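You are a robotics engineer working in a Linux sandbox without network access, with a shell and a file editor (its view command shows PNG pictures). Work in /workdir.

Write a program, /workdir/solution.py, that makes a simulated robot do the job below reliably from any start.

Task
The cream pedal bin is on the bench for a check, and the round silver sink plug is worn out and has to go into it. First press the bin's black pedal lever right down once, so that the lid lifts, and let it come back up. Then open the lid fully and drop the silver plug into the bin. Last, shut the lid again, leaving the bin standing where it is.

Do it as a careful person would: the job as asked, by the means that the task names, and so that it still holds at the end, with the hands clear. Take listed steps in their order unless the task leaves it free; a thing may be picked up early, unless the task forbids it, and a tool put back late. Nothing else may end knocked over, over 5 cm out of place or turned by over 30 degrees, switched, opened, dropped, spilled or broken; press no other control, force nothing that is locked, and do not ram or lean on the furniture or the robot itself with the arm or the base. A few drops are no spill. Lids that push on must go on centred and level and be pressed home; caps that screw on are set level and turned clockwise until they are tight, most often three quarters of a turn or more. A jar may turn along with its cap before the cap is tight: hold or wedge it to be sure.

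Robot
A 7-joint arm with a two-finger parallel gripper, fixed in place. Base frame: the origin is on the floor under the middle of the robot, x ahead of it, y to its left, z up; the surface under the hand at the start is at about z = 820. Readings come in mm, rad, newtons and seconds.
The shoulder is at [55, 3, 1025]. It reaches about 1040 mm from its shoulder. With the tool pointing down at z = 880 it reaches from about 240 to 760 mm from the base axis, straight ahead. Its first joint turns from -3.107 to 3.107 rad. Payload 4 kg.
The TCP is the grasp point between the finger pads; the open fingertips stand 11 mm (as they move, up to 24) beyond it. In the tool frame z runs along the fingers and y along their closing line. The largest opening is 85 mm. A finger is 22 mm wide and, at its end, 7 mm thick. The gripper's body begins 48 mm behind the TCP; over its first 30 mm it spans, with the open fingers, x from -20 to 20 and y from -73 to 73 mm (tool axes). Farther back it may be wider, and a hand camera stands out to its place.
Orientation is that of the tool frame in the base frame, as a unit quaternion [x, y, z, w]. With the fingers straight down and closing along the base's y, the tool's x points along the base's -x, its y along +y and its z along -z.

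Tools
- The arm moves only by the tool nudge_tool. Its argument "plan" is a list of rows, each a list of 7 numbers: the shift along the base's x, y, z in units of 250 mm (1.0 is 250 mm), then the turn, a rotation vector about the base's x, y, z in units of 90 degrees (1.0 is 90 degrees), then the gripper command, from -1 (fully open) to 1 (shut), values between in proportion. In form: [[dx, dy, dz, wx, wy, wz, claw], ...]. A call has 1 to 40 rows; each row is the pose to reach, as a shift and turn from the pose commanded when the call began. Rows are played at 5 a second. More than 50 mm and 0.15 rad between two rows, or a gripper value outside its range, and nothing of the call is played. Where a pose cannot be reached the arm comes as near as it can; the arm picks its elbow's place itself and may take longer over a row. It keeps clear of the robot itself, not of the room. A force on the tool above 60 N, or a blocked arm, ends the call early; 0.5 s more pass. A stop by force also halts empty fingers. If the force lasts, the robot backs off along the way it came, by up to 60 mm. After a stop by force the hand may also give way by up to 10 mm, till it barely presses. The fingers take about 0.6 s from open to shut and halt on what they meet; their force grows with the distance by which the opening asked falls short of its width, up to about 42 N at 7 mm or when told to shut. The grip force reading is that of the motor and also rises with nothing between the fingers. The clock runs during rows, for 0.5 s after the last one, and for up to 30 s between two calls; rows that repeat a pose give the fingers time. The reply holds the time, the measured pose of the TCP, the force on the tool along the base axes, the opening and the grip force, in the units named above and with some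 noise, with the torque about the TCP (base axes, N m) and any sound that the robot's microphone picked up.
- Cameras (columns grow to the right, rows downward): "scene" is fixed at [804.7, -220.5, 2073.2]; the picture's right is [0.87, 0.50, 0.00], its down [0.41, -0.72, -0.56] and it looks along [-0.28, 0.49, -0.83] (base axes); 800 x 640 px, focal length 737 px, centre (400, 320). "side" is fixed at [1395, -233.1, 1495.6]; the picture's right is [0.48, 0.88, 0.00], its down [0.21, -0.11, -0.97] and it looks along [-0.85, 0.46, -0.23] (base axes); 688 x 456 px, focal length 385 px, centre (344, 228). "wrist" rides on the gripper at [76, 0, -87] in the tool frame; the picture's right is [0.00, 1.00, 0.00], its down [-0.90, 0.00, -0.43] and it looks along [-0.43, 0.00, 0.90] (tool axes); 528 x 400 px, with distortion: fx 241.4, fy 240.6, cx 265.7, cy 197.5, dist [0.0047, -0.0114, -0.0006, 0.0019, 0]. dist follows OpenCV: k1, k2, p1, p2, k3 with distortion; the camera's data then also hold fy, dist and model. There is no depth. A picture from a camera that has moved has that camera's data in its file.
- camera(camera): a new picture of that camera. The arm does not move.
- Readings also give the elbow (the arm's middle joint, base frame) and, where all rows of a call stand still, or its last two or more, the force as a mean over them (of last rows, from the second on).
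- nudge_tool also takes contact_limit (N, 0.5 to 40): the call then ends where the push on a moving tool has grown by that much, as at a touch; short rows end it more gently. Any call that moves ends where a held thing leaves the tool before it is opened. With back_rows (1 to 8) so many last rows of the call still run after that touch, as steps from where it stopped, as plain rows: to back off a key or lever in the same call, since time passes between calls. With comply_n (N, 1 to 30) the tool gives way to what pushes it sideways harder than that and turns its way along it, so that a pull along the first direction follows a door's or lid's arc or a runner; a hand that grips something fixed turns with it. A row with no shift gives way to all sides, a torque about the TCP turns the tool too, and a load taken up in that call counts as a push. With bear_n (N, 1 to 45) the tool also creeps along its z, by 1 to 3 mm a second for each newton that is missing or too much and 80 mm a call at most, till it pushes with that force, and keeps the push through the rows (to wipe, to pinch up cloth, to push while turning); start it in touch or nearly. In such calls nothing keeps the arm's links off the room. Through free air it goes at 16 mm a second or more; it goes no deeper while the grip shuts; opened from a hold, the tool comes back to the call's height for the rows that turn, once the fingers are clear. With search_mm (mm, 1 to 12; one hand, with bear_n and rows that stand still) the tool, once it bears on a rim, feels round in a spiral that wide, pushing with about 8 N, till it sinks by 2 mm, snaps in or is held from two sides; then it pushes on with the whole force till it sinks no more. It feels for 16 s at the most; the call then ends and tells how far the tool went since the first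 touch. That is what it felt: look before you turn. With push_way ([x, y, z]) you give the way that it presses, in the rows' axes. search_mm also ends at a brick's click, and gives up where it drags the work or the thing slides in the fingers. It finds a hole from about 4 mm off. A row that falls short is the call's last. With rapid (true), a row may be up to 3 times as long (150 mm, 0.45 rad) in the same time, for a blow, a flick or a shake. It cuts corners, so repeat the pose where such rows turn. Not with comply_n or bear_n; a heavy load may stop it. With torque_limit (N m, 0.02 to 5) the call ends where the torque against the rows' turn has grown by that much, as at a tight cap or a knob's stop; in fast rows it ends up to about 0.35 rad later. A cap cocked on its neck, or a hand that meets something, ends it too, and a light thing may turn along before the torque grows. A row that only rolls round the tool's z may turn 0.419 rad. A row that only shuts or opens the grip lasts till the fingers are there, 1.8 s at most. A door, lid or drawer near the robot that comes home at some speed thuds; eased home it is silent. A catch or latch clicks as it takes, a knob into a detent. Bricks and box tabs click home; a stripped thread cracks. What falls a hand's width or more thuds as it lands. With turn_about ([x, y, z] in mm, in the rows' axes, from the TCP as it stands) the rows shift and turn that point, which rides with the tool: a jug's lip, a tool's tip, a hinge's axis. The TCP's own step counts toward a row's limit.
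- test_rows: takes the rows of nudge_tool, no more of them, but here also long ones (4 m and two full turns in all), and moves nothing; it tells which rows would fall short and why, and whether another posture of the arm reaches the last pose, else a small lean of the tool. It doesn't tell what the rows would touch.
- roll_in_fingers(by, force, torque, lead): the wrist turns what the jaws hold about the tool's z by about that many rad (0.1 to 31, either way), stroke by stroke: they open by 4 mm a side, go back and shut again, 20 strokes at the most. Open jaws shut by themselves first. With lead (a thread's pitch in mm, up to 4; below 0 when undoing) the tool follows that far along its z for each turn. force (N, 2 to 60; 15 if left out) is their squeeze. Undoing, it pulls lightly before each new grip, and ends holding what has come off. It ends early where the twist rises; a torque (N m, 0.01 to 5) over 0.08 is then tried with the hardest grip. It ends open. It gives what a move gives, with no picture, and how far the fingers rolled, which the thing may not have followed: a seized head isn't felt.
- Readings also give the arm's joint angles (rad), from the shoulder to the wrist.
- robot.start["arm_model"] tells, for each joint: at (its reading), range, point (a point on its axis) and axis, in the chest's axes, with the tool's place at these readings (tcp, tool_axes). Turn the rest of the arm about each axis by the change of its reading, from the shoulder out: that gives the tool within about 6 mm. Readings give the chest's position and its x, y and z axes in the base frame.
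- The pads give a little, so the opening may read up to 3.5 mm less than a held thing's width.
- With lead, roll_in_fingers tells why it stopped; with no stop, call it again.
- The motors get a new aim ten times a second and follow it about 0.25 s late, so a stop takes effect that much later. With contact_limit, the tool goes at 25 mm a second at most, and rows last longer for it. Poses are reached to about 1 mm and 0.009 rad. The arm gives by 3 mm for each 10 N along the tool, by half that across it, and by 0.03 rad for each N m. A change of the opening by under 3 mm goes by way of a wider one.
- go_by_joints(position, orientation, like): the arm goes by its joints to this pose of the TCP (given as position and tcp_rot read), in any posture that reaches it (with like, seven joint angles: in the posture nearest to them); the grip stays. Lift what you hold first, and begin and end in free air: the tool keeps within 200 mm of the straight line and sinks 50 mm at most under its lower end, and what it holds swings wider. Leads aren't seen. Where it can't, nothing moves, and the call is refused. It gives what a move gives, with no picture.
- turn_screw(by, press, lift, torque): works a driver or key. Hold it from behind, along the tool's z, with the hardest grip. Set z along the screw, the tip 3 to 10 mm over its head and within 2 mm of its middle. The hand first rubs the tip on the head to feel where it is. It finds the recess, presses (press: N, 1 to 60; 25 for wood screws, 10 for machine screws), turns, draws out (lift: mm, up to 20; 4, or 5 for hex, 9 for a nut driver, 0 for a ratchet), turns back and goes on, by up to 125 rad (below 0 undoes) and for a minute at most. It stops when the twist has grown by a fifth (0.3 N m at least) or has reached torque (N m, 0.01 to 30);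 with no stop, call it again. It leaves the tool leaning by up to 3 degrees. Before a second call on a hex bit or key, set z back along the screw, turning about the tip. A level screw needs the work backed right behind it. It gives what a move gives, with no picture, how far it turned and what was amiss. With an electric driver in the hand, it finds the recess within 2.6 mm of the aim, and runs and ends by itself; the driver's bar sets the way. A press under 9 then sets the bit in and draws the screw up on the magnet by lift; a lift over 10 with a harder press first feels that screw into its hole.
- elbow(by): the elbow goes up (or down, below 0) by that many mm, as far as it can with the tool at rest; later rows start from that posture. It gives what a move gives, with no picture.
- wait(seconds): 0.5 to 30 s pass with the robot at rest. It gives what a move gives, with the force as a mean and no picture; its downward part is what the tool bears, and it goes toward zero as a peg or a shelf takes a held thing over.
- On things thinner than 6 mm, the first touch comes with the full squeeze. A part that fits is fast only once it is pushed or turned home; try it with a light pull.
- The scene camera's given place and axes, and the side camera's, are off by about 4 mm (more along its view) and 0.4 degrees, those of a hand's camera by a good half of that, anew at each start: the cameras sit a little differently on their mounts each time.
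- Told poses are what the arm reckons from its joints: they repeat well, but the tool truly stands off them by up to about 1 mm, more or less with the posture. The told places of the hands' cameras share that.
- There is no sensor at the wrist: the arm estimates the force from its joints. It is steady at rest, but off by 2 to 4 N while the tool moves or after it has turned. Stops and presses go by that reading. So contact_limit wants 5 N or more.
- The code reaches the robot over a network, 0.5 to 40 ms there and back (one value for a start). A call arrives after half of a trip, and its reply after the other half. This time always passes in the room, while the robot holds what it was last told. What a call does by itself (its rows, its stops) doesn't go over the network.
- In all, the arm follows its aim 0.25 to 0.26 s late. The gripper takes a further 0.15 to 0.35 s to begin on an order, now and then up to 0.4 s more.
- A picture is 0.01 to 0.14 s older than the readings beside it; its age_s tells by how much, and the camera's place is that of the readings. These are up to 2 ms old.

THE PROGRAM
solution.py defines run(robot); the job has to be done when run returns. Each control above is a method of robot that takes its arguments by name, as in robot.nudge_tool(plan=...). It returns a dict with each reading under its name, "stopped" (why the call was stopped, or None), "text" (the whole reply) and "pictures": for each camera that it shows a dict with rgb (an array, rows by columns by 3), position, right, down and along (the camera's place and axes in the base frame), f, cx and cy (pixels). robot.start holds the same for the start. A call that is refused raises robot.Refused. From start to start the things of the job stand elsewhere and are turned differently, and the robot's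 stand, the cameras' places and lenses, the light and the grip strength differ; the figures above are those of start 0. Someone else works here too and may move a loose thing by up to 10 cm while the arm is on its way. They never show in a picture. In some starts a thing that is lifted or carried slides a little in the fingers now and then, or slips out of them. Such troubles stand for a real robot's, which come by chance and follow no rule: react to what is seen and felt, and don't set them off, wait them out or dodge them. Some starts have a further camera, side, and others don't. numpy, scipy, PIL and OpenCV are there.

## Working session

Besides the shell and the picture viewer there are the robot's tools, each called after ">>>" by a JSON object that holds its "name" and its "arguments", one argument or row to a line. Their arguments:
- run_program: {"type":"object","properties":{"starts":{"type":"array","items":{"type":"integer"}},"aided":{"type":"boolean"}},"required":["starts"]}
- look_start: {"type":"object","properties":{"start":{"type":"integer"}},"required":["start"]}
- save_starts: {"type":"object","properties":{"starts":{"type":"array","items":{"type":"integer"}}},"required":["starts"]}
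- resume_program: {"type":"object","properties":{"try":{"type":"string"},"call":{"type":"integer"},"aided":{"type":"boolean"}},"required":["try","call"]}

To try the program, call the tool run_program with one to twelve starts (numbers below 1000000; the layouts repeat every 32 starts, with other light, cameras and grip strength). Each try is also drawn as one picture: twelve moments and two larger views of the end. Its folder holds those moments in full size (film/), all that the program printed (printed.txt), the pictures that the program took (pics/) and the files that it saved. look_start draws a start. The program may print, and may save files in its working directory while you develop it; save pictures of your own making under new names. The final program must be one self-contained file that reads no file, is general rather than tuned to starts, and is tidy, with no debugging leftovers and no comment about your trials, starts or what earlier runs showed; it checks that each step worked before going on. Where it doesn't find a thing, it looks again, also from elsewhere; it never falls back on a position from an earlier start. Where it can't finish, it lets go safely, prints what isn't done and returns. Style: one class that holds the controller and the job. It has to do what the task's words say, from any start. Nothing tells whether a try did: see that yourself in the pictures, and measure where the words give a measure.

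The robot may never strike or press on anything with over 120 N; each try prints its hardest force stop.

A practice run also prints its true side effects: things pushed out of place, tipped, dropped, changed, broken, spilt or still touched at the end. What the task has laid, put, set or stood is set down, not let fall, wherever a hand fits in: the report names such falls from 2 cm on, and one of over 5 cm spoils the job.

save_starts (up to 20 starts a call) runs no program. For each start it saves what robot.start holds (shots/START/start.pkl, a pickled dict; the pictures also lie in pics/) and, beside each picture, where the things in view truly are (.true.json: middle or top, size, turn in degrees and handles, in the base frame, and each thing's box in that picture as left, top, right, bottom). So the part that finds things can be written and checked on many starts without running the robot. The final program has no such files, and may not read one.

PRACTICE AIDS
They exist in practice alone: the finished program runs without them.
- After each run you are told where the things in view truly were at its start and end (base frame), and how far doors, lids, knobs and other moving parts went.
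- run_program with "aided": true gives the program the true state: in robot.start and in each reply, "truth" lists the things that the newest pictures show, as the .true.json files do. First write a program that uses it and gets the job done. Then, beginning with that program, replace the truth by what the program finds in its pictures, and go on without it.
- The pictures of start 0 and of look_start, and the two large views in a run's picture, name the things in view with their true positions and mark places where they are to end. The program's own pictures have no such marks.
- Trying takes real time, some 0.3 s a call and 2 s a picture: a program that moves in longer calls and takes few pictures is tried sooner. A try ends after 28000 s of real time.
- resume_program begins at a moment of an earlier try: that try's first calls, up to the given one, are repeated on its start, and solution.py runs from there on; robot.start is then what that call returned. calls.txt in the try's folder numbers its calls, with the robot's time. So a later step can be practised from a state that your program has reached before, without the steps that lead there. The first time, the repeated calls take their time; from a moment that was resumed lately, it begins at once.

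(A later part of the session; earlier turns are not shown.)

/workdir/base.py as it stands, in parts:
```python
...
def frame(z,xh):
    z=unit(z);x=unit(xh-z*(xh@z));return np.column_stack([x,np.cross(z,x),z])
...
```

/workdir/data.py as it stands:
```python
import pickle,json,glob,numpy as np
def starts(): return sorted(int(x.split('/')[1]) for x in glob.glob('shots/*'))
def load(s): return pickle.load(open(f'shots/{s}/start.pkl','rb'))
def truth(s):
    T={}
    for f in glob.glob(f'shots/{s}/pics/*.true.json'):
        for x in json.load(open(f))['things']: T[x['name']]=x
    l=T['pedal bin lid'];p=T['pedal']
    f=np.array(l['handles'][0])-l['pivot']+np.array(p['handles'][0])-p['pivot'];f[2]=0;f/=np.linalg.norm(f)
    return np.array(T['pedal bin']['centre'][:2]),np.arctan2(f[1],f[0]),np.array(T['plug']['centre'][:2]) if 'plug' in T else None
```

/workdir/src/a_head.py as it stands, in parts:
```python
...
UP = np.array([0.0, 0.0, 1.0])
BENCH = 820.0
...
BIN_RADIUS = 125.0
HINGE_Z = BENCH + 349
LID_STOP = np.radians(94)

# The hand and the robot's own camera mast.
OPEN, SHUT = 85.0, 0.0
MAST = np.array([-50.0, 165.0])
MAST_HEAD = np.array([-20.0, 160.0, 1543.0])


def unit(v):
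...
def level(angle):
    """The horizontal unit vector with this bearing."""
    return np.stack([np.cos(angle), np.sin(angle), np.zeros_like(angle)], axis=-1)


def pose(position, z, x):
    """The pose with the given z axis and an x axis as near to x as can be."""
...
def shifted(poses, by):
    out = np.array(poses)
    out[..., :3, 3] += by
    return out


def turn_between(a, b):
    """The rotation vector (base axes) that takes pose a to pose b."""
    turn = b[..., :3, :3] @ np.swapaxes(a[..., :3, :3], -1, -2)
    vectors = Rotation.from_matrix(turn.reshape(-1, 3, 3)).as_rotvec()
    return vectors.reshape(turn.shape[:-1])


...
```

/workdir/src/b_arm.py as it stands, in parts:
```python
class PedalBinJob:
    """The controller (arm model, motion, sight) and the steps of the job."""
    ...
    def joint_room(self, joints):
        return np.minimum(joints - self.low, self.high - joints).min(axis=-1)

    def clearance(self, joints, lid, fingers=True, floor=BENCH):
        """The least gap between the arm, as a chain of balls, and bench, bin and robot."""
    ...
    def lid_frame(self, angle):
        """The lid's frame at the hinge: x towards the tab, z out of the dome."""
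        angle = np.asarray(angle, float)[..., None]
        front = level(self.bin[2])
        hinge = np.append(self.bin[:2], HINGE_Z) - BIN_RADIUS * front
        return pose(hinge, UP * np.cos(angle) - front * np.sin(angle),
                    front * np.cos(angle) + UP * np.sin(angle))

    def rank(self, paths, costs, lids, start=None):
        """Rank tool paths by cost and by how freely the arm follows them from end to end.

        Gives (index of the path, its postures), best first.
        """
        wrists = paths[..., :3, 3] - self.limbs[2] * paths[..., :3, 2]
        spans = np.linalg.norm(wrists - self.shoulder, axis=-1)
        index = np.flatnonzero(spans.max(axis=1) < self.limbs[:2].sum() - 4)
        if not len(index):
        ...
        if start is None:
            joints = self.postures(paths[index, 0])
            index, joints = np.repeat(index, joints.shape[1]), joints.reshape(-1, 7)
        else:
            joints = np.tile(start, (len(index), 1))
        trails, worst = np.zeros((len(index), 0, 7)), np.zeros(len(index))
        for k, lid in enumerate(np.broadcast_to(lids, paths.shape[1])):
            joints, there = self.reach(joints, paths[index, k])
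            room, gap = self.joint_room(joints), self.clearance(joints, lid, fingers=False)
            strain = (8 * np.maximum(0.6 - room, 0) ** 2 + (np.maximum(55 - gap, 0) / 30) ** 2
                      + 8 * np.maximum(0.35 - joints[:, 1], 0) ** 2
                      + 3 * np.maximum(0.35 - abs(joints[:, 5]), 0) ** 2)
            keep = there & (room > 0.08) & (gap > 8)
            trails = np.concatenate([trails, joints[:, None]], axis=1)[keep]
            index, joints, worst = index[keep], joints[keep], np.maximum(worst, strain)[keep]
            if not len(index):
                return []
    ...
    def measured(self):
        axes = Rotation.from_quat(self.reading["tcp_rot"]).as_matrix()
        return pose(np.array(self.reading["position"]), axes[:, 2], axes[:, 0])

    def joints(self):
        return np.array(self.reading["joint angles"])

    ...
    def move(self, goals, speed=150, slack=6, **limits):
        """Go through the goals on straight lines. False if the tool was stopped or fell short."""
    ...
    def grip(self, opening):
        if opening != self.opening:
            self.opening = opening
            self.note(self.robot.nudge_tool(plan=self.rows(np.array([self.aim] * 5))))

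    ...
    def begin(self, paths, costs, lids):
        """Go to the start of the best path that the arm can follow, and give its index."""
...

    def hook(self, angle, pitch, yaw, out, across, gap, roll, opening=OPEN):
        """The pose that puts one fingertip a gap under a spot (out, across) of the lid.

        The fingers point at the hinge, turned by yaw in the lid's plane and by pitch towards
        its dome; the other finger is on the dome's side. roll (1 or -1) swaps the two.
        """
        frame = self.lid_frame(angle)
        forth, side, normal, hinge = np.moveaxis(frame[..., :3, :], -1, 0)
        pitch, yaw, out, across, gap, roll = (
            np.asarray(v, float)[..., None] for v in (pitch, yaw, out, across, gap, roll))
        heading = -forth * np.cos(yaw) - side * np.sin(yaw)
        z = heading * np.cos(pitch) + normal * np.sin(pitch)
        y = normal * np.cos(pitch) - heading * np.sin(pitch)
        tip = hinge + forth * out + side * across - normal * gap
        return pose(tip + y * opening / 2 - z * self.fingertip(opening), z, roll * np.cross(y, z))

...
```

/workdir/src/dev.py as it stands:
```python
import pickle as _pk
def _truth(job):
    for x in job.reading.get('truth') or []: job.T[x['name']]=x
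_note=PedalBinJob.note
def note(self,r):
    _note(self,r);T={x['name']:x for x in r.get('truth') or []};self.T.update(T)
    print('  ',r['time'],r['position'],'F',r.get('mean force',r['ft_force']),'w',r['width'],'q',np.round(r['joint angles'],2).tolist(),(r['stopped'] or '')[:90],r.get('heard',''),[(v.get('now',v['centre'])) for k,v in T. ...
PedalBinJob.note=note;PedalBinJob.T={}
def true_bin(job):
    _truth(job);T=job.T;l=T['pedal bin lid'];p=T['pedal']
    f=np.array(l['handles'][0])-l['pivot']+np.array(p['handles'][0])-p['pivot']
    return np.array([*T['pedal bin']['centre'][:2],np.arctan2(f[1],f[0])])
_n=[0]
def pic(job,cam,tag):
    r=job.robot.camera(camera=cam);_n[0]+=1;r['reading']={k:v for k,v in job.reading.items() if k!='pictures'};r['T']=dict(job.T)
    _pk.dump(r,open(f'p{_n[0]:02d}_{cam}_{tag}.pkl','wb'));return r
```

View /workdir/v/a.png

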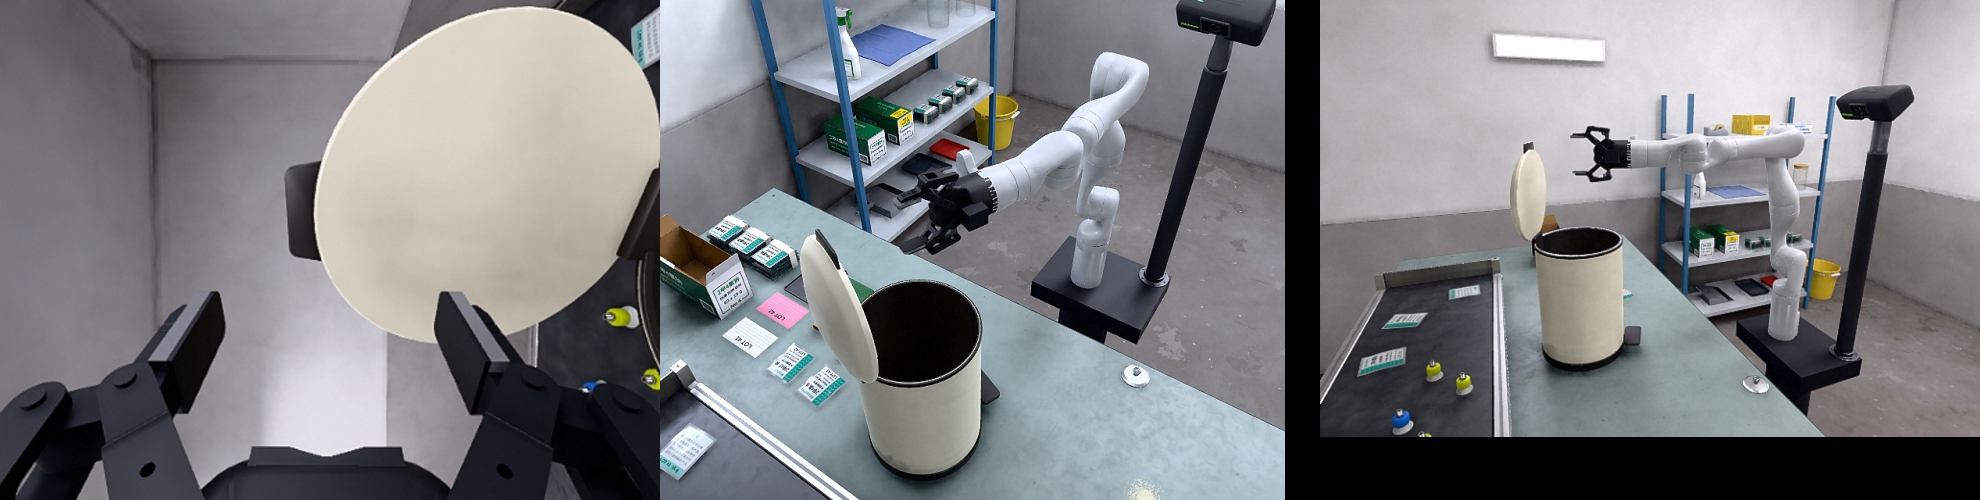

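```bash
cd /workdir; python3 - <<'E'
s=open('src/b_arm.py').read()
s=s.replace("def rank(self, paths, costs, lids, start=None):","def rank(self, paths, costs, lids, start=None, fingers=False):").replace("self.clearance(joints, lid, fingers=False)","self.clearance(joints, lid, fingers)")
i=s.index("    def hook(")
open('src/b_arm.py','w').write(s[:i])
open('/tmp/hook.txt','w').write(s[i:])
s=open('src/a_head.py').read()
s=s.replace("LID_STOP = np.radians(94)\n","""LID_STOP = np.radians(94)
TAB_RADIUS = 147.0
PEDAL_RADIUS = 150.0
PEDAL_UP, PEDAL_DOWN = BENCH + 44, BENCH + 14.5

# The plug.
KNOB_Z = BENCH + 22
""")
s+='''def choices(*lists):
    """All combinations of the listed values, as one column for each list."""
    return np.array(list(itertools.product(*lists)), float).T[..., None]


def leaning(point, back, tilt, bearing, roll):
    """The hand pointing down at a point from back away, its wrist tilted towards a bearing.

    With no roll the hand's camera is on its upper side.
    """
    back, tilt, roll = (np.asarray(v, float)[..., None] for v in (back, tilt, roll))
    z = -UP * np.cos(tilt) - level(bearing) * np.sin(tilt)
    x = UP * np.sin(tilt) - level(bearing) * np.cos(tilt)
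    return pose(point - back * z, z, x * np.cos(roll) + np.cross(z, x) * np.sin(roll))


def bearing_of(v):
    return np.arctan2(v[..., 1], v[..., 0])


'''
open('src/a_head.py','w').write(s)
E
cat > src/d_job.py <<'E'
    # ---------------------------------------------------------------- the pedal

    def pedal_paths(self):
        """Ways to tread with shut fingers: look from afar, hover, push past the stop."""
        tilt, turn, roll = np.radians(choices(
            [24, 32, 40, 50], [0, -25, 25, -50, 50], range(0, 360, 30)))
        centre = np.append(self.bin[:2], 0) + PEDAL_RADIUS * level(self.bin[2])
        corner = np.sin(tilt) * (11 * abs(np.cos(roll)) + 7 * abs(np.sin(roll)))
        heights = corner + [PEDAL_UP + 25, PEDAL_UP + 20, PEDAL_UP + 12, PEDAL_DOWN]
        backs = self.fingertip(SHUT) + np.array([90, 45, 0, 0])
        paths = leaning(centre + heights[..., None] * UP, backs, tilt, self.bin[2] + turn, roll)
        return paths, (1.5 * tilt + 0.4 * abs(turn) + 0.2 * abs(np.sin(roll)))[:, 0]

    def line_up(self, make_paths, lids):
        """Go to the start of a path at the bin and check from there where the bin stands."""
        self.grip(OPEN)
        for _ in range(4):
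            planned_for = self.bin
            index = self.begin(*make_paths(), lids)
            if index is None:
                raise RuntimeError("the arm finds no way to the bin")
            print("choice", index, np.round(self.totals[:2], 2))  #DEV
            if self.check_bin() and self.bin_shift(planned_for) < 25:
                return make_paths()[0][index]
        raise RuntimeError("the bin cannot be made out from near by")

    def bin_shift(self, before):
        return np.linalg.norm(self.bin[:2] - before[:2]) + TAB_RADIUS * np.linalg.norm(
            level(self.bin[2]) - level(before[2]))

    def press_pedal(self):
        for _ in range(3):
            path = self.line_up(self.pedal_paths, self.lid)
            self.grip(SHUT)
            down = self.move(path[:3], 80) and self.tread(path[3])
            lifted = self.lid_angle() > np.radians(40)
            self.move(path[2], 8)
            self.move(path[1::-1])
            if down and lifted:
                break
        else:
            raise RuntimeError("the pedal does not go down")
        self.lid = self.lid_angle()

    def tread(self, bottom):
        """Push down until the pedal is felt on its stop."""
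        for limit in (24, 12, 8):
            self.move(shifted(bottom, -14 * UP), 15, slack=20, contact_limit=limit)
            above = (self.measured() - bottom)[2, 3]
            print("tread", above)  #DEV
            if above < 2.5:
                return above > -8
        return False

    # ---------------------------------------------------------------- the lid

    def hook(self, angle, pitch, yaw, spot, roll):
        """The open hand with one fingertip at a spot given in the lid's frame.

        The fingers point at the hinge, turned by yaw in the lid's plane and by pitch towards
        its dome; the other finger is on the dome's side. roll (1 or -1) swaps the two.
        """
        pitch, roll = pitch[..., None], roll[..., None]
        z = UP * np.sin(pitch) - level(yaw) * np.cos(pitch)
        y = UP * np.cos(pitch) + level(yaw) * np.sin(pitch)
        tcp = spot + y * OPEN / 2 - z * self.fingertip(OPEN)
        return self.lid_frame(angle) @ pose(tcp, z, roll * np.cross(y, z))

    @staticmethod
    def under_tab(pitch, yaw):
        """The spot at which a fingertip bears the tab and stays clear of the bin's wall."""
        out = 2 * BIN_RADIUS + 8 + 11 * abs(np.sin(yaw)) + 4 * np.sin(np.maximum(pitch, 0))
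        overlap = 14 / np.maximum(np.cos(yaw), 0.35)
        return np.stack([out, 0 * out, 1.5 + overlap * np.tan(np.minimum(pitch, 0))], axis=-1)

    def opening_paths(self):
        """Ways to slide a finger under the tab, swing the lid to its stop and draw back."""
        *angles, roll = choices([-35, -20, -5], [0, -25, 25, -45, 45], [40, 60, 80, 100],
                                [0, -30, 30, -60, 60, -85, 85], [1, -1])
        pitch0, yaw0, pitch1, yaw1 = np.radians(angles)
        share = OPENING / LID_STOP
        pitch, yaw = pitch0 + share * (pitch1 - pitch0), yaw0 + share * (yaw1 - yaw0)
        spot = self.under_tab(pitch, yaw)
        spot[:, :3, 2] -= 12
        paths = self.hook(OPENING, pitch, yaw, spot, roll)
        for k, back in ((0, 80), (1, 30), (-2, 40), (-1, 90)):
            paths[:, k, :3, 3] -= back * paths[:, k, :3, 2]
        costs = (0.6 * abs(pitch0 + 0.1) + 0.5 * yaw0 ** 2 + 0.15 * abs(yaw1)
                 + 0.2 * abs(pitch1 - 1.2))
        return paths, costs[:, 0]

    def closing_paths(self):
        """Ways to take the lid's edge between the open fingers, tip it and ease it down.

        The finger behind pulls the lid over its balance; the finger in front then bears it,
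        slides out to the tab and lets the lid down on the rim.
        """
        *angles, roll = choices([-35, -20, -5], [0, -25, 25, -45, 45], [40, 50, 60],
                                [0, -40, 40, -60, 60, -80, 80, -100, 100], [0, -22, 22], [1, -1])
        pitch0, yaw0, pitch1, where, skew = np.radians(angles)
        degrees = np.degrees(CLOSING)
        tipped, slid, turned = (np.interp(degrees, span, [1, 0])
                                for span in ([68, 94], [40, 68], [6, 68]))
        pitch = pitch1 + tipped * (np.radians(40) - pitch1) + turned * (pitch0 - np.radians(40))
        yaw = where + skew + turned * (yaw0 - where - skew)
        radius, thickness = np.where(where == 0, TAB_RADIUS, BIN_RADIUS), 8
        edge = [BIN_RADIUS, 0, thickness] + radius[..., None] * level(where)
        depth, span = 28, OPEN - 6
        inwards = span * np.sin(pitch) + depth * np.cos(pitch) - 11 * abs(np.tan(skew))
        height = depth * np.sin(pitch) - span * np.cos(pitch)
        around_edge = edge - inwards[..., None] * level(yaw) + height[..., None] * UP
        around_edge[:, degrees < 68] = around_edge[:, [np.argmin(abs(degrees - 68))]]
        spot = around_edge + slid[:, None] * (self.under_tab(pitch, yaw) - around_edge)
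        spot[:, -3:, 2] -= 12
        paths = self.hook(CLOSING, pitch, yaw, spot, roll)
        for k, back in ((0, 90), (1, 45), (-2, 40), (-1, 80)):
            paths[:, k, :3, 3] -= back * paths[:, k, :3, 2]
        costs = (0.6 * abs(pitch0 + 0.1) + 0.5 * yaw0 ** 2 + pitch1 + 0.3 * abs(skew)
                 + 0.15 * where ** 2)
        return paths, costs[:, 0]

    def open_lid(self):
        for _ in range(3):
            path = self.line_up(self.opening_paths, OPENING)
            if not (self.move(path[:2], 80) and self.move(path[2], 40, contact_limit=8)):
                self.move(path[0], 80)
                continue
            self.move(path[3], 40) and self.move(path[4:-3], 100) and self.move(path[-3], 25)
            self.move(shifted(self.aim, -90 * self.aim[:3, 2]), 100)
            self.lid = self.lid_angle(wrist=True)
            if self.lid > np.radians(92):
                return
        raise RuntimeError("the lid does not stay open")

    def shut_lid(self):
        for _ in range(3):
            path = self.line_up(self.closing_paths, CLOSING)
            if not (self.move(path[:2], 80) and self.move(path[2], 40, contact_limit=8)):
                self.move(path[0], 80)
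                continue
            self.move(path[3:-4], 70) and self.move(path[-4:-2], 20)
            self.move(shifted(self.aim, -80 * self.aim[:3, 2]), 100)
            self.lid = self.lid_angle(wrist=True)
            if self.lid < np.radians(2):
                return
        raise RuntimeError("the lid does not shut")

    @staticmethod
    def fingertip(opening):
        """How far the fingertips stand beyond the TCP."""
        return np.interp(opening, [0, 20, 40, 60, OPEN], [24, 24, 22.5, 19, 11])

    # ---------------------------------------------------------------- the plug

    def grasp_paths(self, plug):
        tilt, turn, roll = np.radians(choices(
            [0, 12, 22, 30, 38, 46, 54], [0, -30, 30, -60, 60, -90, 90], [0, 180]))
        knob = np.append(plug[:2], KNOB_Z)
        beyond = (9 - 9 * np.sin(tilt)) / np.cos(tilt)
        backs = self.fingertip(20) - beyond + [130, 85, 40, 0]
        paths = leaning(knob, backs, tilt, bearing_of(self.shoulder - knob) + turn, roll)
        return paths, (2.5 * tilt + 0.1 * abs(turn))[:, 0]

    def pick_plug(self):
        self.grip(OPEN)
        for _ in range(6):
            plug = self.find_plug()
            index = self.begin(*self.grasp_paths(plug), self.lid)
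            if index is None:
                raise RuntimeError("the plug is out of reach")
            print("choice", index, np.round(self.totals[:2], 2))  #DEV
            seen = self.plug_near(plug)
            if seen is None or np.linalg.norm(seen[:2] - plug[:2]) > 30:
                continue
            path = self.grasp_paths(seen)[0][index]
            self.move(path[:3])
            plug = self.plug_near(seen)
            if plug is None or np.linalg.norm(seen[:2] - plug[:2]) > 12:
                self.move(path[0])
                continue
            path = self.grasp_paths(plug)[0][index]
            if self.move(path[2:], 60):
                self.grip(SHUT)
                if self.reading["width"] > 5:
                    return
                self.grip(OPEN)
            self.move(path[0])
        raise RuntimeError("the plug cannot be picked up")

    def carry_paths(self):
        tilt, turn, way = np.radians(choices(
            [10, 20, 30, 40, 50], [0, -30, 30, -60, 60, -90, 90, 180], range(-120, 121, 30)))
        centre = np.append(self.bin[:2], HINGE_Z)
        lifted = shifted(self.aim, 70 * UP)
        inward = bearing_of(self.shoulder - centre)
        beside = centre + 70 * UP + 230 * level(bearing_of(self.aim[:3, 3] - centre) + way)
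        ends = leaning(centre + np.array([[70], [0]]) * UP, 25, tilt, inward, turn)
        corners = np.concatenate([leaning(beside, 25, tilt, inward, turn), ends], axis=1)
        paths = [np.concatenate([[lifted], self.blend(lifted, a, 10), self.blend(a, b, 5)])
                 for a, b, c in corners]
        return np.array(paths), (tilt + 0.6 * abs(way))[:, 0]

    @staticmethod
    def blend(start, goal, count):
        share = np.arange(1, count + 1)[:, None] / count
        axes = Rotation.from_rotvec(share * turn_between(start, goal)).as_matrix() @ start[:3, :3]
        return pose(start[:3, 3] + share * (goal - start)[:3, 3], axes[..., 2], axes[..., 0])

    def drop_plug(self):
        for _ in range(4):
            self.pick_plug()
            paths, costs = self.carry_paths()
            self.move(paths[0, 0], 80)
            pic(self, 'wrist', 'held')
            if self.reading["width"] < 5:
                continue
            ranked = self.rank(paths, costs, self.lid, self.joints(), fingers=True)
            print("carry", ranked[0][0], np.round(self.totals[:2], 2))  #DEV
            path = paths[ranked[0][0]]
            self.move(path[1:], 150)
            if self.reading["width"] < 5:
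                pic(self, 'wrist', 'lost')
                continue
            self.move(shifted(path[-1], -90 * UP), 100)
            self.grip(40)
            self.move(path[-1])
            self.grip(OPEN)
            pic(self, 'wrist', 'inside')
            return

    def run(self):
        self.find_bin()
        self.press_pedal()
        self.open_lid()
        self.drop_plug()
        self.shut_lid()


def run(robot):
    PedalBinJob(robot).run()
E
python3 - <<'E'
s=open('/workdir/src/a_head.py').read()
s=s.replace("# The plug.","""# The lid's angle at each pose of the paths that open and shut it.
OPENING = np.radians([0, 0, 0, 0, 8, 16, 24, 32, 40, 48, 56, 64, 72, 80, 87, 93.5, 93.5, 93.5])
CLOSING = np.radians([94, 94, 94, 88, 81, 75, 68, 61, 54, 47, 40, 32, 24, 15, 6, 0, 0, 0, 0])

# The plug.""")
open('/workdir/src/a_head.py','w').write(s)
E
cat > src/aided.py <<'E'
def find_bin(s): s.bin=true_bin(s)
def check_bin(s):
    pic(s,'wrist','bin');s.bin=true_bin(s);return True
def lid_angle(s,wrist=False):
    if wrist: pic(s,'wrist','lid')
    r=pic(s,'scene','lid');s.T.update({x['name']:x for x in r['truth']});return np.radians(s.T['pedal bin lid']['now'])
def find_plug(s):
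    r=pic(s,'scene','plug');s.T.update({x['name']:x for x in r['truth']});print(s.T['plug']);return np.array(s.T['plug']['centre'])
def plug_near(s,p):
    r=pic(s,'wrist','plug');s.T.update({x['name']:x for x in r['truth']});print(s.T['plug']['centre']);return np.array(s.T['plug']['centre'])
for f in(find_bin,check_bin,lid_angle,find_plug,plug_near): setattr(PedalBinJob,f.__name__,f)
E
cat src/[abd]_*.py src/dev.py src/aided.py > solution.py
cat > off.py <<'E'
import sys,time,types,numpy as np
from data import *
import solution as S
np.set_printoptions(suppress=True,precision=2,linewidth=200)
for s in starts():
    j=S.PedalBinJob(types.SimpleNamespace(start=load(s)));c,a,p=truth(s);j.bin=np.r_[c,a];t=time.time();o=[]
    for f,l in((j.pedal_paths,0),(j.opening_paths,S.OPENING),(lambda:j.grasp_paths(p),S.LID_STOP),(j.closing_paths,S.CLOSING)):
        P,C=f();r=j.rank(P,C,l)
        o.append('%4d n%4d c%.2f t%.2f room %.2f gap %.0f'%(r[0][0],len(j.totals),C[r[0][0]],j.totals[0],j.joint_room(r[0][1]).min(),j.clearance(r[0][1],l,False).min()) if r else 'NONE')
    print(s,' | '.join(o),'%.1fs'%(time.time()-t))
E
python3 off.py
```

```text
0   66 n1049 c0.84 t0.99 room 0.61 gap 50 |  581 n 453 c0.20 t0.70 room 0.49 gap 59 |   28 n 310 c0.96 t1.11 room 0.85 gap 97 | 1789 n1393 c0.87 t1.73 room 0.55 gap 36 1.6s
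1   78 n 669 c1.01 t1.19 room 0.77 gap 47 |  641 n 106 c0.36 t0.75 room 0.52 gap 51 |   42 n 156 c1.31 t1.53 room 0.52 gap 90 | 1791 n1196 c0.99 t1.63 room 0.46 gap 43 1.1s
2   78 n1060 c1.01 t1.25 room 0.54 gap 47 |   28 n 361 c0.35 t0.93 room 0.49 gap 55 |    0 n 582 c0.00 t0.16 room 0.62 gap 89 |   25 n1555 c1.17 t2.16 room 0.37 gap 35 2.3s
3   90 n 871 c1.01 t1.28 room 0.86 gap 47 |  698 n  97 c0.36 t0.71 room 0.58 gap 51 |    0 n 624 c0.00 t0.16 room 0.67 gap 97 | 1960 n1216 c0.99 t1.64 room 0.45 gap 43 0.7s
4   66 n1642 c0.84 t1.10 room 0.60 gap 50 |  378 n 535 c0.35 t0.89 room 0.62 gap 56 |    0 n 619 c0.00 t0.14 room 0.81 gap 102 | 1921 n 170 c1.44 t2.84 room 0.34 gap 30 1.0s
5   66 n1188 c0.84 t1.09 room 0.72 gap 50 |  418 n 163 c0.50 t1.11 room 0.47 gap 50 |    0 n 480 c0.00 t0.17 room 0.73 gap 65 | 1971 n1343 c1.08 t1.89 room 0.50 gap 40 1.5s
6   66 n1637 c0.84 t1.09 room 0.56 gap 50 |  660 n 773 c0.29 t0.78 room 0.54 gap 59 |    0 n 533 c0.00 t0.19 room 0.64 gap 70 | 1914 n1897 c1.31 t2.32 room 0.66 gap 39 2.3s
7   66 n1414 c0.84 t1.00 room 0.81 gap 50 |  603 n 797 c0.12 t0.49 room 0.72 gap 64 |   14 n 432 c0.52 t0.68 room 0.91 gap 62 | 1629 n1887 c0.89 t1.73 room 0.55 gap 42 1.4s
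8   66 n1098 c0.84 t1.07 room 0.64 gap 50 |  582 n 513 c0.20 t0.70 room 0.52 gap 59 |    0 n 669 c0.00 t0.38 room 0.43 gap 102 | 1957 n1418 c0.87 t1.81 room 0.53 gap 36 1.1s
9   66 n1309 c0.84 t1.07 room 0.51 gap 50 |  599 n 457 c0.27 t0.88 room 0.61 gap 58 |    1 n 494 c0.00 t0.31 room 0.49 gap 102 | 1804 n1582 c1.08 t1.80 room 0.57 gap 40 1.6s
10   66 n1433 c0.84 t0.97 room 0.93 gap 50 |  603 n 795 c0.12 t0.53 room 0.53 gap 64 |    0 n 649 c0.00 t0.16 room 0.75 gap 102 | 1629 n1975 c0.89 t1.77 room 0.61 gap 42 2.1s
11   66 n1044 c0.84 t1.08 room 0.55 gap 50 |  651 n 337 c0.30 t0.71 room 0.55 gap 59 |   45 n  80 c1.36 t1.49 room 0.57 gap 50 | 1788 n1012 c0.87 t1.75 room 0.41 gap 36 1.1s
12   66 n1349 c0.84 t0.97 room 0.87 gap 50 |  603 n 667 c0.12 t0.50 room 0.55 gap 64 |   14 n 409 c0.52 t0.66 room 0.64 gap 102 | 1636 n1711 c0.89 t1.82 room 0.65 gap 42 1.6s
13   66 n 923 c0.84 t1.05 room 0.78 gap 50 |  418 n 257 c0.50 t1.04 room 0.67 gap 50 |    0 n 366 c0.00 t0.18 room 0.76 gap 50 |  826 n 430 c1.04 t2.05 room 0.40 gap 40 1.8s
14   66 n1418 c0.84 t1.00 room 0.76 gap 50 |  602 n 826 c0.12 t0.51 room 0.76 gap 64 |    1 n 527 c0.00 t0.49 room 0.42 gap 102 | 1636 n1926 c0.89 t1.78 room 0.57 gap 42 2.5s
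15   78 n1014 c1.01 t1.16 room 0.88 gap 47 |  641 n  98 c0.36 t0.74 room 0.59 gap 51 |    5 n 666 c0.05 t0.37 room 0.43 gap 102 | 1791 n1317 c0.99 t1.70 room 0.71 gap 43 1.2s
16   66 n1324 c0.84 t1.06 room 0.51 gap 50 |  586 n 167 c0.26 t0.88 room 0.43 gap 49 |    0 n 640 c0.00 t0.16 room 0.76 gap 102 | 1645 n1295 c0.87 t1.86 room 0.70 gap 39 1.6s
17   66 n1080 c0.84 t0.99 room 0.60 gap 50 |  582 n 402 c0.20 t0.81 room 0.45 gap 59 |    1 n 200 c0.00 t1.67 room 0.20 gap 85 | 1956 n1400 c0.87 t1.79 room 0.63 gap 36 1.7s
18   66 n1166 c0.84 t0.98 room 0.65 gap 50 |  424 n 373 c0.36 t1.01 room 0.45 gap 56 |    0 n 628 c0.00 t0.18 room 0.54 gap 102 |  834 n 875 c1.01 t2.03 room 0.43 gap 37 2.1s
19   66 n1683 c0.84 t1.01 room 0.69 gap 50 |  659 n 737 c0.21 t0.80 room 0.48 gap 59 |   31 n 343 c1.01 t1.08 room 0.61 gap 67 |  946 n1451 c1.48 t2.50 room 0.49 gap 38 2.2s
```

>>> {"name": "run_program", "arguments": {
  "starts": [0,4,11,2],
  "aided": true
}}

```text
start 0: the program crashed; ended at 0 s after 0 calls; force stops 0; side effects: none; picture: runs/007_start0/film.png
truly, at the start (base frame, mm): pedal middle [663.0, 73.0, 859.0], turned to -0.0 degrees (shut 0.0, open 6.0); pedal bin lid middle [681.0, 221.0, 1183.0], turned to -0.0 degrees (shut 0.0, open 94.0); plug middle [502.0, 639.0, 833.0], turned -146.0 degrees; pedal bin middle [681.0, 222.0, 992.0], turned -7.0 degrees; weed killer sachet middle [655.0, -109.0, 823.0], turned 13.0 degrees; sponge middle [650.0, -234.0, 836.0]
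truly, at the end (base frame, mm): pedal middle [663.0, 73.0, 859.0], turned to -0.0 degrees (shut 0.0, open 6.0); pedal bin lid middle [681.0, 221.0, 1183.0], turned to -0.0 degrees (shut 0.0, open 94.0); plug middle [502.0, 639.0, 833.0], turned -146.0 degrees; pedal bin middle [681.0, 222.0, 992.0], turned -7.0 degrees; weed killer sachet middle [655.0, -109.0, 823.0], turned 13.0 degrees; sponge middle [650.0, -234.0, 836.0]
truly, parts that move: pedal turns from 0 (shut) to 6 (open) degrees: -0 at the start, -0 to -0 on the way, -0 at the end; pedal bin lid turns from 0 (shut) to 94 (open) degrees: -0 at the start, -0 to -0 on the way, -0 at the end
NOT FOLLOWED [[-0.26  0.76  0.    1.06 -0.56  1.43 -1.33]
 [-0.19  0.88 -0.03  1.26 -0.6   1.11 -1.22]]
NOT FOLLOWED [[-0.51  0.83 -0.59  1.04 -0.14  1.34 -1.57]
 [-0.45  0.96 -0.57  1.24 -0.12  1.01 -1.53]]
NOT FOLLOWED [[-0.26  0.76  0.    1.06 -0.56  1.43 -0.81]
 [-0.19  0.88 -0.03  1.26 -0.6   1.12 -0.7 ]]
NOT FOLLOWED [[-0.26  0.76  0.    1.06 -0.56  1.43 -1.85]
 [-0.19  0.88 -0.03  1.26 -0.6   1.12 -1.74]]
NOT FOLLOWED [[-0.66  0.98 -1.09  1.04  0.29  1.36 -1.83]
 [-0.61  1.12 -1.02  1.23  0.37  1.04 -1.85]]
Traceback (most recent call last):
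  File "solution.py", line 611, in run
    PedalBinJob(robot).run()
    ~~~~~~~~~~~~~~~~~~~~~~^^
  File "solution.py", line 604, in run
    self.press_pedal()
    ~~~~~~~~~~~~~~~~^^
  File "solution.py", line 404, in press_pedal
    path = self.line_up(self.pedal_paths, self.lid)
  File "solution.py", line 392, in line_up
    raise RuntimeError("the arm finds no way to the bin")
RuntimeError: the arm finds no way to the bin

start 4: the program ran to its end; ended at 109 s after 58 calls; force stops 0; side effects: none; picture: runs/007_start4/film.png
truly, at the start (base frame, mm): pedal middle [643.0, 39.0, 859.0], turned to -0.0 degrees (shut 0.0, open 6.0); pedal bin lid middle [791.0, 55.0, 1183.0], turned to -0.0 degrees (shut 0.0, open 94.0); plug middle [451.0, 250.0, 833.0], turned 3.0 degrees; pedal bin middle [792.0, 55.0, 992.0], turned -84.0 degrees
truly, at the end (base frame, mm): pedal middle [643.0, 39.0, 859.0], turned to -0.0 degrees (shut 0.0, open 6.0); pedal bin lid middle [791.0, 55.0, 1183.0], turned to -0.0 degrees (shut 0.0, open 94.0); plug middle [787.0, 63.0, 857.0], turned 16.0 degrees; pedal bin middle [792.0, 55.0, 992.0], turned -84.0 degrees
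truly, parts that move: pedal turns from 0 (shut) to 6 (open) degrees: -0 at the start, -0 to 6.4 on the way, -0 at the end; pedal bin lid turns from 0 (shut) to 94 (open) degrees: -0 at the start, -0 to 94 on the way, -0 at the end; spares drawer slides from 0 (shut) to 340 (open) mm: 0 at the start, 0 to 0 on the way, 0 at the end; check scale tare button slides from 0 (shut) to 2 (open) mm: -0 at the start, -0 to -0 on the way, -0 at the end
.1 [450.9, 249.9, 857.9] F [1.73, -0.06, 1.1] w 84.7 q [0.55, 0.58, -0.02, 1.73, 0.01, 0.84, -0.0]   [94.0, [792.0, 55.0, 992.0]] []
   64.2 [450.9, 249.9, 858.0] F [1.85, -0.74, 1.67] w 20.3 q [0.55, 0.58, -0.02, 1.73, 0.01, 0.84, -0.0]   [94.0, [792.0, 55.0, 992.0]] []
   66.3 [450.8, 250.1, 927.7] F [2.52, -0.89, 0.3] w 20.3 q [0.55, 0.48, -0.02, 1.63, 0.01, 1.03, -0.0]   [94.0, [792.0, 55.0, 992.0]] []
carry 246 [1.41 1.42]
   73.3 [775.6, 53.3, 1259.0] F [1.18, 1.4, -1.03] w 20.3 q [0.04, 0.57, -0.1, 0.62, 0.07, 1.25, 1.03]   [94.0, [792.0, 55.0, 992.0]] []
   75.2 [775.7, 54.0, 1169.1] F [1.19, 1.29, 0.29] w 20.3 q [0.02, 0.51, -0.11, 1.01, 0.08, 0.92, 1.01]   [94.0, [792.0, 55.0, 992.0]] []
   77.1 [775.7, 54.0, 1169.1] F [0.77, 1.61, 0.9] w 40.1 q [0.02, 0.51, -0.11, 1.01, 0.08, 0.92, 1.01]  thud [94.0, [792.0, 55.0, 992.0]] []
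   78.6 [775.5, 54.3, 1259.2] F [1.17, 0.56, 0.34] w 40.1 q [0.04, 0.58, -0.1, 0.61, 0.08, 1.26, 1.02]   [94.0, [792.0, 55.0, 992.0]] []
   80.7 [775.5, 54.2, 1259.1] F [1.55, 0.52, 0.03] w 85.1 q [0.04, 0.58, -0.1, 0.61, 0.08, 1.26, 1.02]   [94.0, [792.0, 55.0, 992.0]] []
   83.8 [707.1, 314.0, 1302.6] F [1.1, 1.0, -0.3] w 85.1 q [0.16, 0.35, -0.24, 1.16, -0.39, 0.61, 1.35]   [94.0, [792.0, 55.0, 992.0]] []
REFUSED it found no way there; nothing moved [ 0.26  0.51 -0.46  1.18 -0.73 -0.74  1.32]
   86.7 [749.1, 340.1, 1492.2] F [0.9, 2.3, -1.1] w 85.1 q [0.3, 0.38, -0.26, 1.11, -0.78, -0.09, 1.51]   [94.0, [792.0, 55.0, 992.0]] []
   89.0 [793.8, 290.3, 1507.5] F [0.5, 4.1, 0.6] w 85.1 q [0.38, 0.54, -0.39, 0.94, -1.11, -0.65, 1.58]   [94.0, [792.0, 55.0, 992.0]] []
   91.4 [839.3, 189.3, 1321.4] F [1.3, 2.4, 0.9] w 85.1 q [0.36, 0.76, -0.55, 0.77, -1.4, -1.17, 1.64]   [94.0, [792.0, 55.0, 992.0]] []
choice 1921 [2.82 2.95]
   93.1 [880.6, 170.4, 1314.3] F [0.02, 2.94, 1.08] w 85.1 q [0.34, 0.85, -0.55, 0.62, -1.41, -1.1, 1.71]   [94.0, [792.0, 55.0, 992.0]] []
   95.8 [921.5, 153.1, 1307.2] F [0.28, -0.42, -0.18] w 85.1 q [0.35, 0.97, -0.56, 0.38, -1.44, -1.04, 1.86]   [94.0, [792.0, 55.0, 992.0]] []
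   104.2 [654.8, 42.9, 1240.3] F [1.82, -1.33, -0.85] w 85.1 q [-0.11, 0.19, -0.63, 1.89, -1.3, -0.89, -0.41]   [5.7, [792.0, 55.0, 992.0]] []
   107.5 [648.1, 42.0, 1200.2] F [1.23, -2.13, -0.15] w 85.1 q [-0.06, 0.28, -0.62, 2.06, -1.03, -1.08, -0.76]   [-0.0, [792.0, 55.0, 992.0]] []
   109.2 [572.4, 67.2, 1207.5] F [1.87, -2.36, -0.25] w 85.1 q [0.03, 0.14, -0.68, 2.18, -1.2, -1.16, -0.76]   [-0.0, [792.0, 55.0, 992.0]] []

start 11: the program ran to its end; ended at 117 s after 56 calls; force stops 0; side effects: none; picture: runs/007_start11/film.png
truly, at the start (base frame, mm): pedal middle [588.0, 277.0, 859.0], turned to -0.0 degrees (shut 0.0, open 6.0); pedal bin lid middle [542.0, 419.0, 1183.0], turned to -0.0 degrees (shut 0.0, open 94.0); plug middle [482.0, 717.0, 833.0], turned -162.0 degrees; pedal bin middle [542.0, 420.0, 992.0], turned 18.0 degrees
truly, at the end (base frame, mm): pedal middle [588.0, 277.0, 859.0], turned to -0.0 degrees (shut 0.0, open 6.0); pedal bin lid middle [542.0, 419.0, 1183.0], turned to -0.0 degrees (shut 0.0, open 94.0); plug middle [552.0, 503.0, 861.0], turned 74.0 degrees; pedal bin middle [542.0, 420.0, 992.0], turned 18.0 degrees
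truly, parts that move: pedal turns from 0 (shut) to 6 (open) degrees: -0 at the start, -0 to 6.5 on the way, -0 at the end; pedal bin lid turns from 0 (shut) to 94 (open) degrees: -0 at the start, -0 to 94 on the way, -0 at the end; tool drawer slides from 0 (shut) to 340 (open) mm: 0 at the start, 0 to 0 on the way, 0 at the end; spares drawer slides from 0 (shut) to 340 (open) mm: 0 at the start, 0 to 0 on the way, 0 at the end; check scale tare button slides from 0 (shut) to 2 (open) mm: -0 at the start, -0 to -0 on the way, -0 at the end
1.48 1.49]
[482.0, 717.0, 833.0]
   68.9 [456.5, 703.0, 892.6] F [0.08, 1.38, -1.77] w 85.1 q [1.18, 1.08, 0.03, 0.69, 0.35, 0.97, -0.8]   [94.0, [542.0, 420.0, 992.0]] []
[482.0, 717.0, 833.0]
   70.9 [473.4, 712.8, 858.1] F [0.81, 1.33, -2.62] w 85.1 q [1.16, 1.17, 0.03, 0.61, 0.35, 0.96, -0.78]   [94.0, [542.0, 420.0, 992.0]] []
   73.4 [473.5, 712.7, 858.4] F [1.79, 1.87, -2.38] w 20.8 q [1.16, 1.17, 0.03, 0.61, 0.35, 0.96, -0.78]   [94.0, [542.0, 420.0, 992.0]] []
   75.5 [473.3, 712.8, 927.8] F [0.33, 0.0, -1.75] w 20.8 q [1.16, 1.13, 0.01, 0.46, 0.32, 1.13, -0.72]   [94.0, [542.0, 420.0, 992.0]] []
carry 268 [5.99]
   82.5 [529.9, 409.7, 1257.7] F [1.28, 0.28, -2.25] w 20.8 q [0.71, 0.28, -0.01, 1.08, 0.01, 1.09, 1.57]   [94.0, [542.0, 420.0, 992.0]] []
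   84.4 [529.8, 409.2, 1168.1] F [0.95, 0.89, -2.95] w 20.8 q [0.69, 0.27, -0.03, 1.38, 0.02, 0.79, 1.56]   [94.0, [542.0, 420.0, 992.0]] []
   86.4 [529.8, 409.3, 1168.2] F [0.94, 0.43, -2.41] w 40.3 q [0.69, 0.27, -0.03, 1.38, 0.02, 0.79, 1.56]  thud [94.0, [542.0, 420.0, 992.0]] []
   87.9 [529.5, 409.9, 1258.1] F [1.03, 1.16, -2.82] w 40.3 q [0.69, 0.28, -0.04, 1.08, 0.02, 1.09, 1.56]   [94.0, [542.0, 420.0, 992.0]] []
   90.2 [529.5, 409.9, 1258.0] F [0.69, 0.03, -2.81] w 85.1 q [0.69, 0.28, -0.04, 1.08, 0.02, 1.09, 1.56]   [94.0, [542.0, 420.0, 992.0]] []
   94.9 [558.8, 362.9, 1302.7] F [1.8, 1.3, -2.4] w 85.1 q [0.41, 0.28, -0.22, 0.98, -0.08, 1.15, 0.67]   [94.0, [542.0, 420.0, 992.0]] []
   97.5 [561.4, 369.5, 1367.7] F [-0.3, -0.2, -2.4] w 85.1 q [0.21, 0.34, -0.55, 0.77, 0.02, 1.25, 0.03]   [94.0, [542.0, 420.0, 992.0]] []
   99.4 [422.1, 460.9, 1418.3] F [-0.2, -0.1, -1.4] w 85.1 q [0.31, 0.33, -0.83, 0.68, 0.09, 1.35, -0.37]   [94.0, [542.0, 420.0, 992.0]] []
choice 1789 [1.72 1.76]
   101.2 [435.6, 492.1, 1390.7] F [1.11, 0.34, -1.14] w 85.1 q [0.36, 0.37, -0.81, 0.74, 0.12, 1.25, -0.39]   [94.0, [542.0, 420.0, 992.0]] []
   103.9 [447.9, 524.7, 1362.1] F [-0.57, 1.02, 0.06] w 85.1 q [0.42, 0.42, -0.78, 0.76, 0.16, 1.17, -0.41]   [94.0, [542.0, 420.0, 992.0]] []
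   111.4 [582.3, 287.1, 1240.5] F [-0.95, 1.45, -0.12] w 85.1 q [-0.67, 0.79, -1.27, 1.42, -0.67, 0.86, 0.03]   [5.8, [542.0, 420.0, 992.0]] []
   114.8 [584.7, 281.5, 1200.8] F [-1.05, 0.47, 1.78] w 85.1 q [-0.7, 0.93, -1.31, 1.53, -0.72, 0.77, 0.17]   [-0.0, [542.0, 420.0, 992.0]] []
   116.5 [574.9, 202.1, 1208.0] F [-1.42, 0.88, 1.62] w 85.1 q [-0.86, 0.93, -1.32, 1.51, -0.67, 0.93, 0.13]   [-0.0, [542.0, 420.0, 992.0]] []

start 2: the program crashed; ended at 66 s after 45 calls; force stops 0; side effects: none; picture: runs/007_start2/film.png
truly, at the start (base frame, mm): pedal middle [504.0, 146.0, 859.0], turned to -0.0 degrees (shut 0.0, open 6.0); pedal bin lid middle [645.0, 97.0, 1183.0], turned to -0.0 degrees (shut 0.0, open 94.0); plug middle [526.0, 352.0, 833.0], turned 86.0 degrees; pedal bin middle [646.0, 97.0, 992.0], turned -109.0 degrees; weed killer sachet middle [555.0, -250.0, 823.0], turned 13.0 degrees; weed killer sachet middle [680.0, -245.0, 823.0], turned 7.0 degrees; sponge middle [550.0, -375.0, 836.0]; rubber stamp middle [675.0, -365.0, 859.0], turned -90.0 degrees; spares drawer middle [412.0, -32.0, 701.0], slid to 0.0 (shut 0.0, open 340.0)
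truly, at the end (base frame, mm): pedal middle [504.0, 146.0, 859.0], turned to -0.0 degrees (shut 0.0, open 6.0); pedal bin lid middle [786.0, 49.0, 1294.0], turned to 94.0 degrees (shut 0.0, open 94.0); plug middle [526.0, 352.0, 833.0], turned 86.0 degrees; pedal bin middle [646.0, 97.0, 992.0], turned -109.0 degrees
truly, parts that move: pedal turns from 0 (shut) to 6 (open) degrees: -0 at the start, -0 to 6.4 on the way, -0 at the end; pedal bin lid turns from 0 (shut) to 94 (open) degrees: -0 at the start, -0 to 94 on the way, 94 at the end; spares drawer slides from 0 (shut) to 340 (open) mm: 0 at the start, 0 to 0 on the way, 0 at the end; emergency stop slides from 0 (shut) to 8 (open) mm: 0 at the start, 0 to 0 on the way, 0 at the end; check scale tare button slides from 0 (shut) to 2 (open) mm: -0 at the start, -0 to -0 on the way, -0 at the end; belt direction switch turns from 0 (shut) to 60 (open) degrees: 0 at the start, 0 to 0 on the way, 0 at the end; count reset button slides from 0 (shut) to 4 (open) mm: -0 at the start, -0 to -0 on the way, -0 at the end; belt speed switch turns from 0 (shut) to 60 (open) degrees: 0 at the start, 0 to 0 on the way, 0 at the end
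 it found no way there; nothing moved [-0.1   0.45 -1.04  1.07 -1.1  -0.84  0.41]
REFUSED it found no way there; nothing moved [ 0.04  0.46 -0.73  0.92 -1.03 -0.26  0.27]
REFUSED it found no way there; nothing moved [ 0.11  0.47 -0.74  0.9  -0.96 -0.49  0.43]
NOT FOLLOWED [[ 0.64  0.71  0.    1.02 -0.    1.42  0.  ]
 [ 0.64  0.81 -0.    1.24  0.    1.08  0.  ]]
REFUSED it found no way there; nothing moved [-0.1   0.45 -1.04  1.07 -1.1  -0.84  0.5 ]
REFUSED it found no way there; nothing moved [ 0.04  0.46 -0.73  0.92 -1.03 -0.26  0.44]
REFUSED it found no way there; nothing moved [ 0.11  0.47 -0.74  0.9  -0.96 -0.49  0.6 ]
NOT FOLLOWED [[ 0.64  0.71  0.    1.02 -0.    1.42  0.53]
 [ 0.64  0.81 -0.    1.24  0.    1.08  0.53]]
REFUSED it found no way there; nothing moved [-0.1   0.45 -1.04  1.07 -1.1  -0.84  0.33]
REFUSED it found no way there; nothing moved [ 0.04  0.46 -0.73  0.92 -1.03 -0.26  0.09]
REFUSED it found no way there; nothing moved [ 0.11  0.47 -0.74  0.9  -0.96 -0.49  0.25]
NOT FOLLOWED [[ 0.64  0.71  0.    1.02 -0.    1.42 -0.52]
 [ 0.64  0.81 -0.    1.24  0.    1.08 -0.52]]
REFUSED it found no way there; nothing moved [-0.03  0.58 -1.07  0.87 -0.85 -0.32  0.36]
REFUSED it found no way there; nothing moved [ 0.01  0.57 -0.98  0.88 -0.83 -0.38  0.32]
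REFUSED it found no way there; nothing moved [-0.08  0.5  -1.    1.05 -0.77 -0.31  0.29]
NOT FOLLOWED [[ 0.39  0.78 -0.6   1.    0.41  1.47 -0.24]
 [ 0.37  0.89 -0.56  1.23  0.47  1.15 -0.31]]
REFUSED it found no way there; nothing moved [ 0.17  0.45 -0.61  0.99 -0.95 -0.5   0.59]
REFUSED it found no way there; nothing moved [ 0.13  0.47 -0.53  0.93 -1.16 -0.24  0.35]
REFUSED it found no way there; nothing moved [ 0.2   0.46 -0.62  0.93 -1.15 -0.43  0.52]
NOT FOLLOWED [[ 0.92  0.75  0.61  1.03 -0.4   1.47  0.25]
 [ 0.93  0.86  0.57  1.26 -0.46  1.15  0.31]]
Traceback (most recent call last):
  File "solution.py", line 611, in run
    PedalBinJob(robot).run()
    ~~~~~~~~~~~~~~~~~~~~~~^^
  File "solution.py", line 606, in run
    self.drop_plug()
    ~~~~~~~~~~~~~~^^
  File "solution.py", line 582, in drop_plug
    self.pick_plug()
    ~~~~~~~~~~~~~~^^
  File "solution.py", line 541, in pick_plug
    raise RuntimeError("the plug is out of reach")
RuntimeError: the plug is out of reach
```

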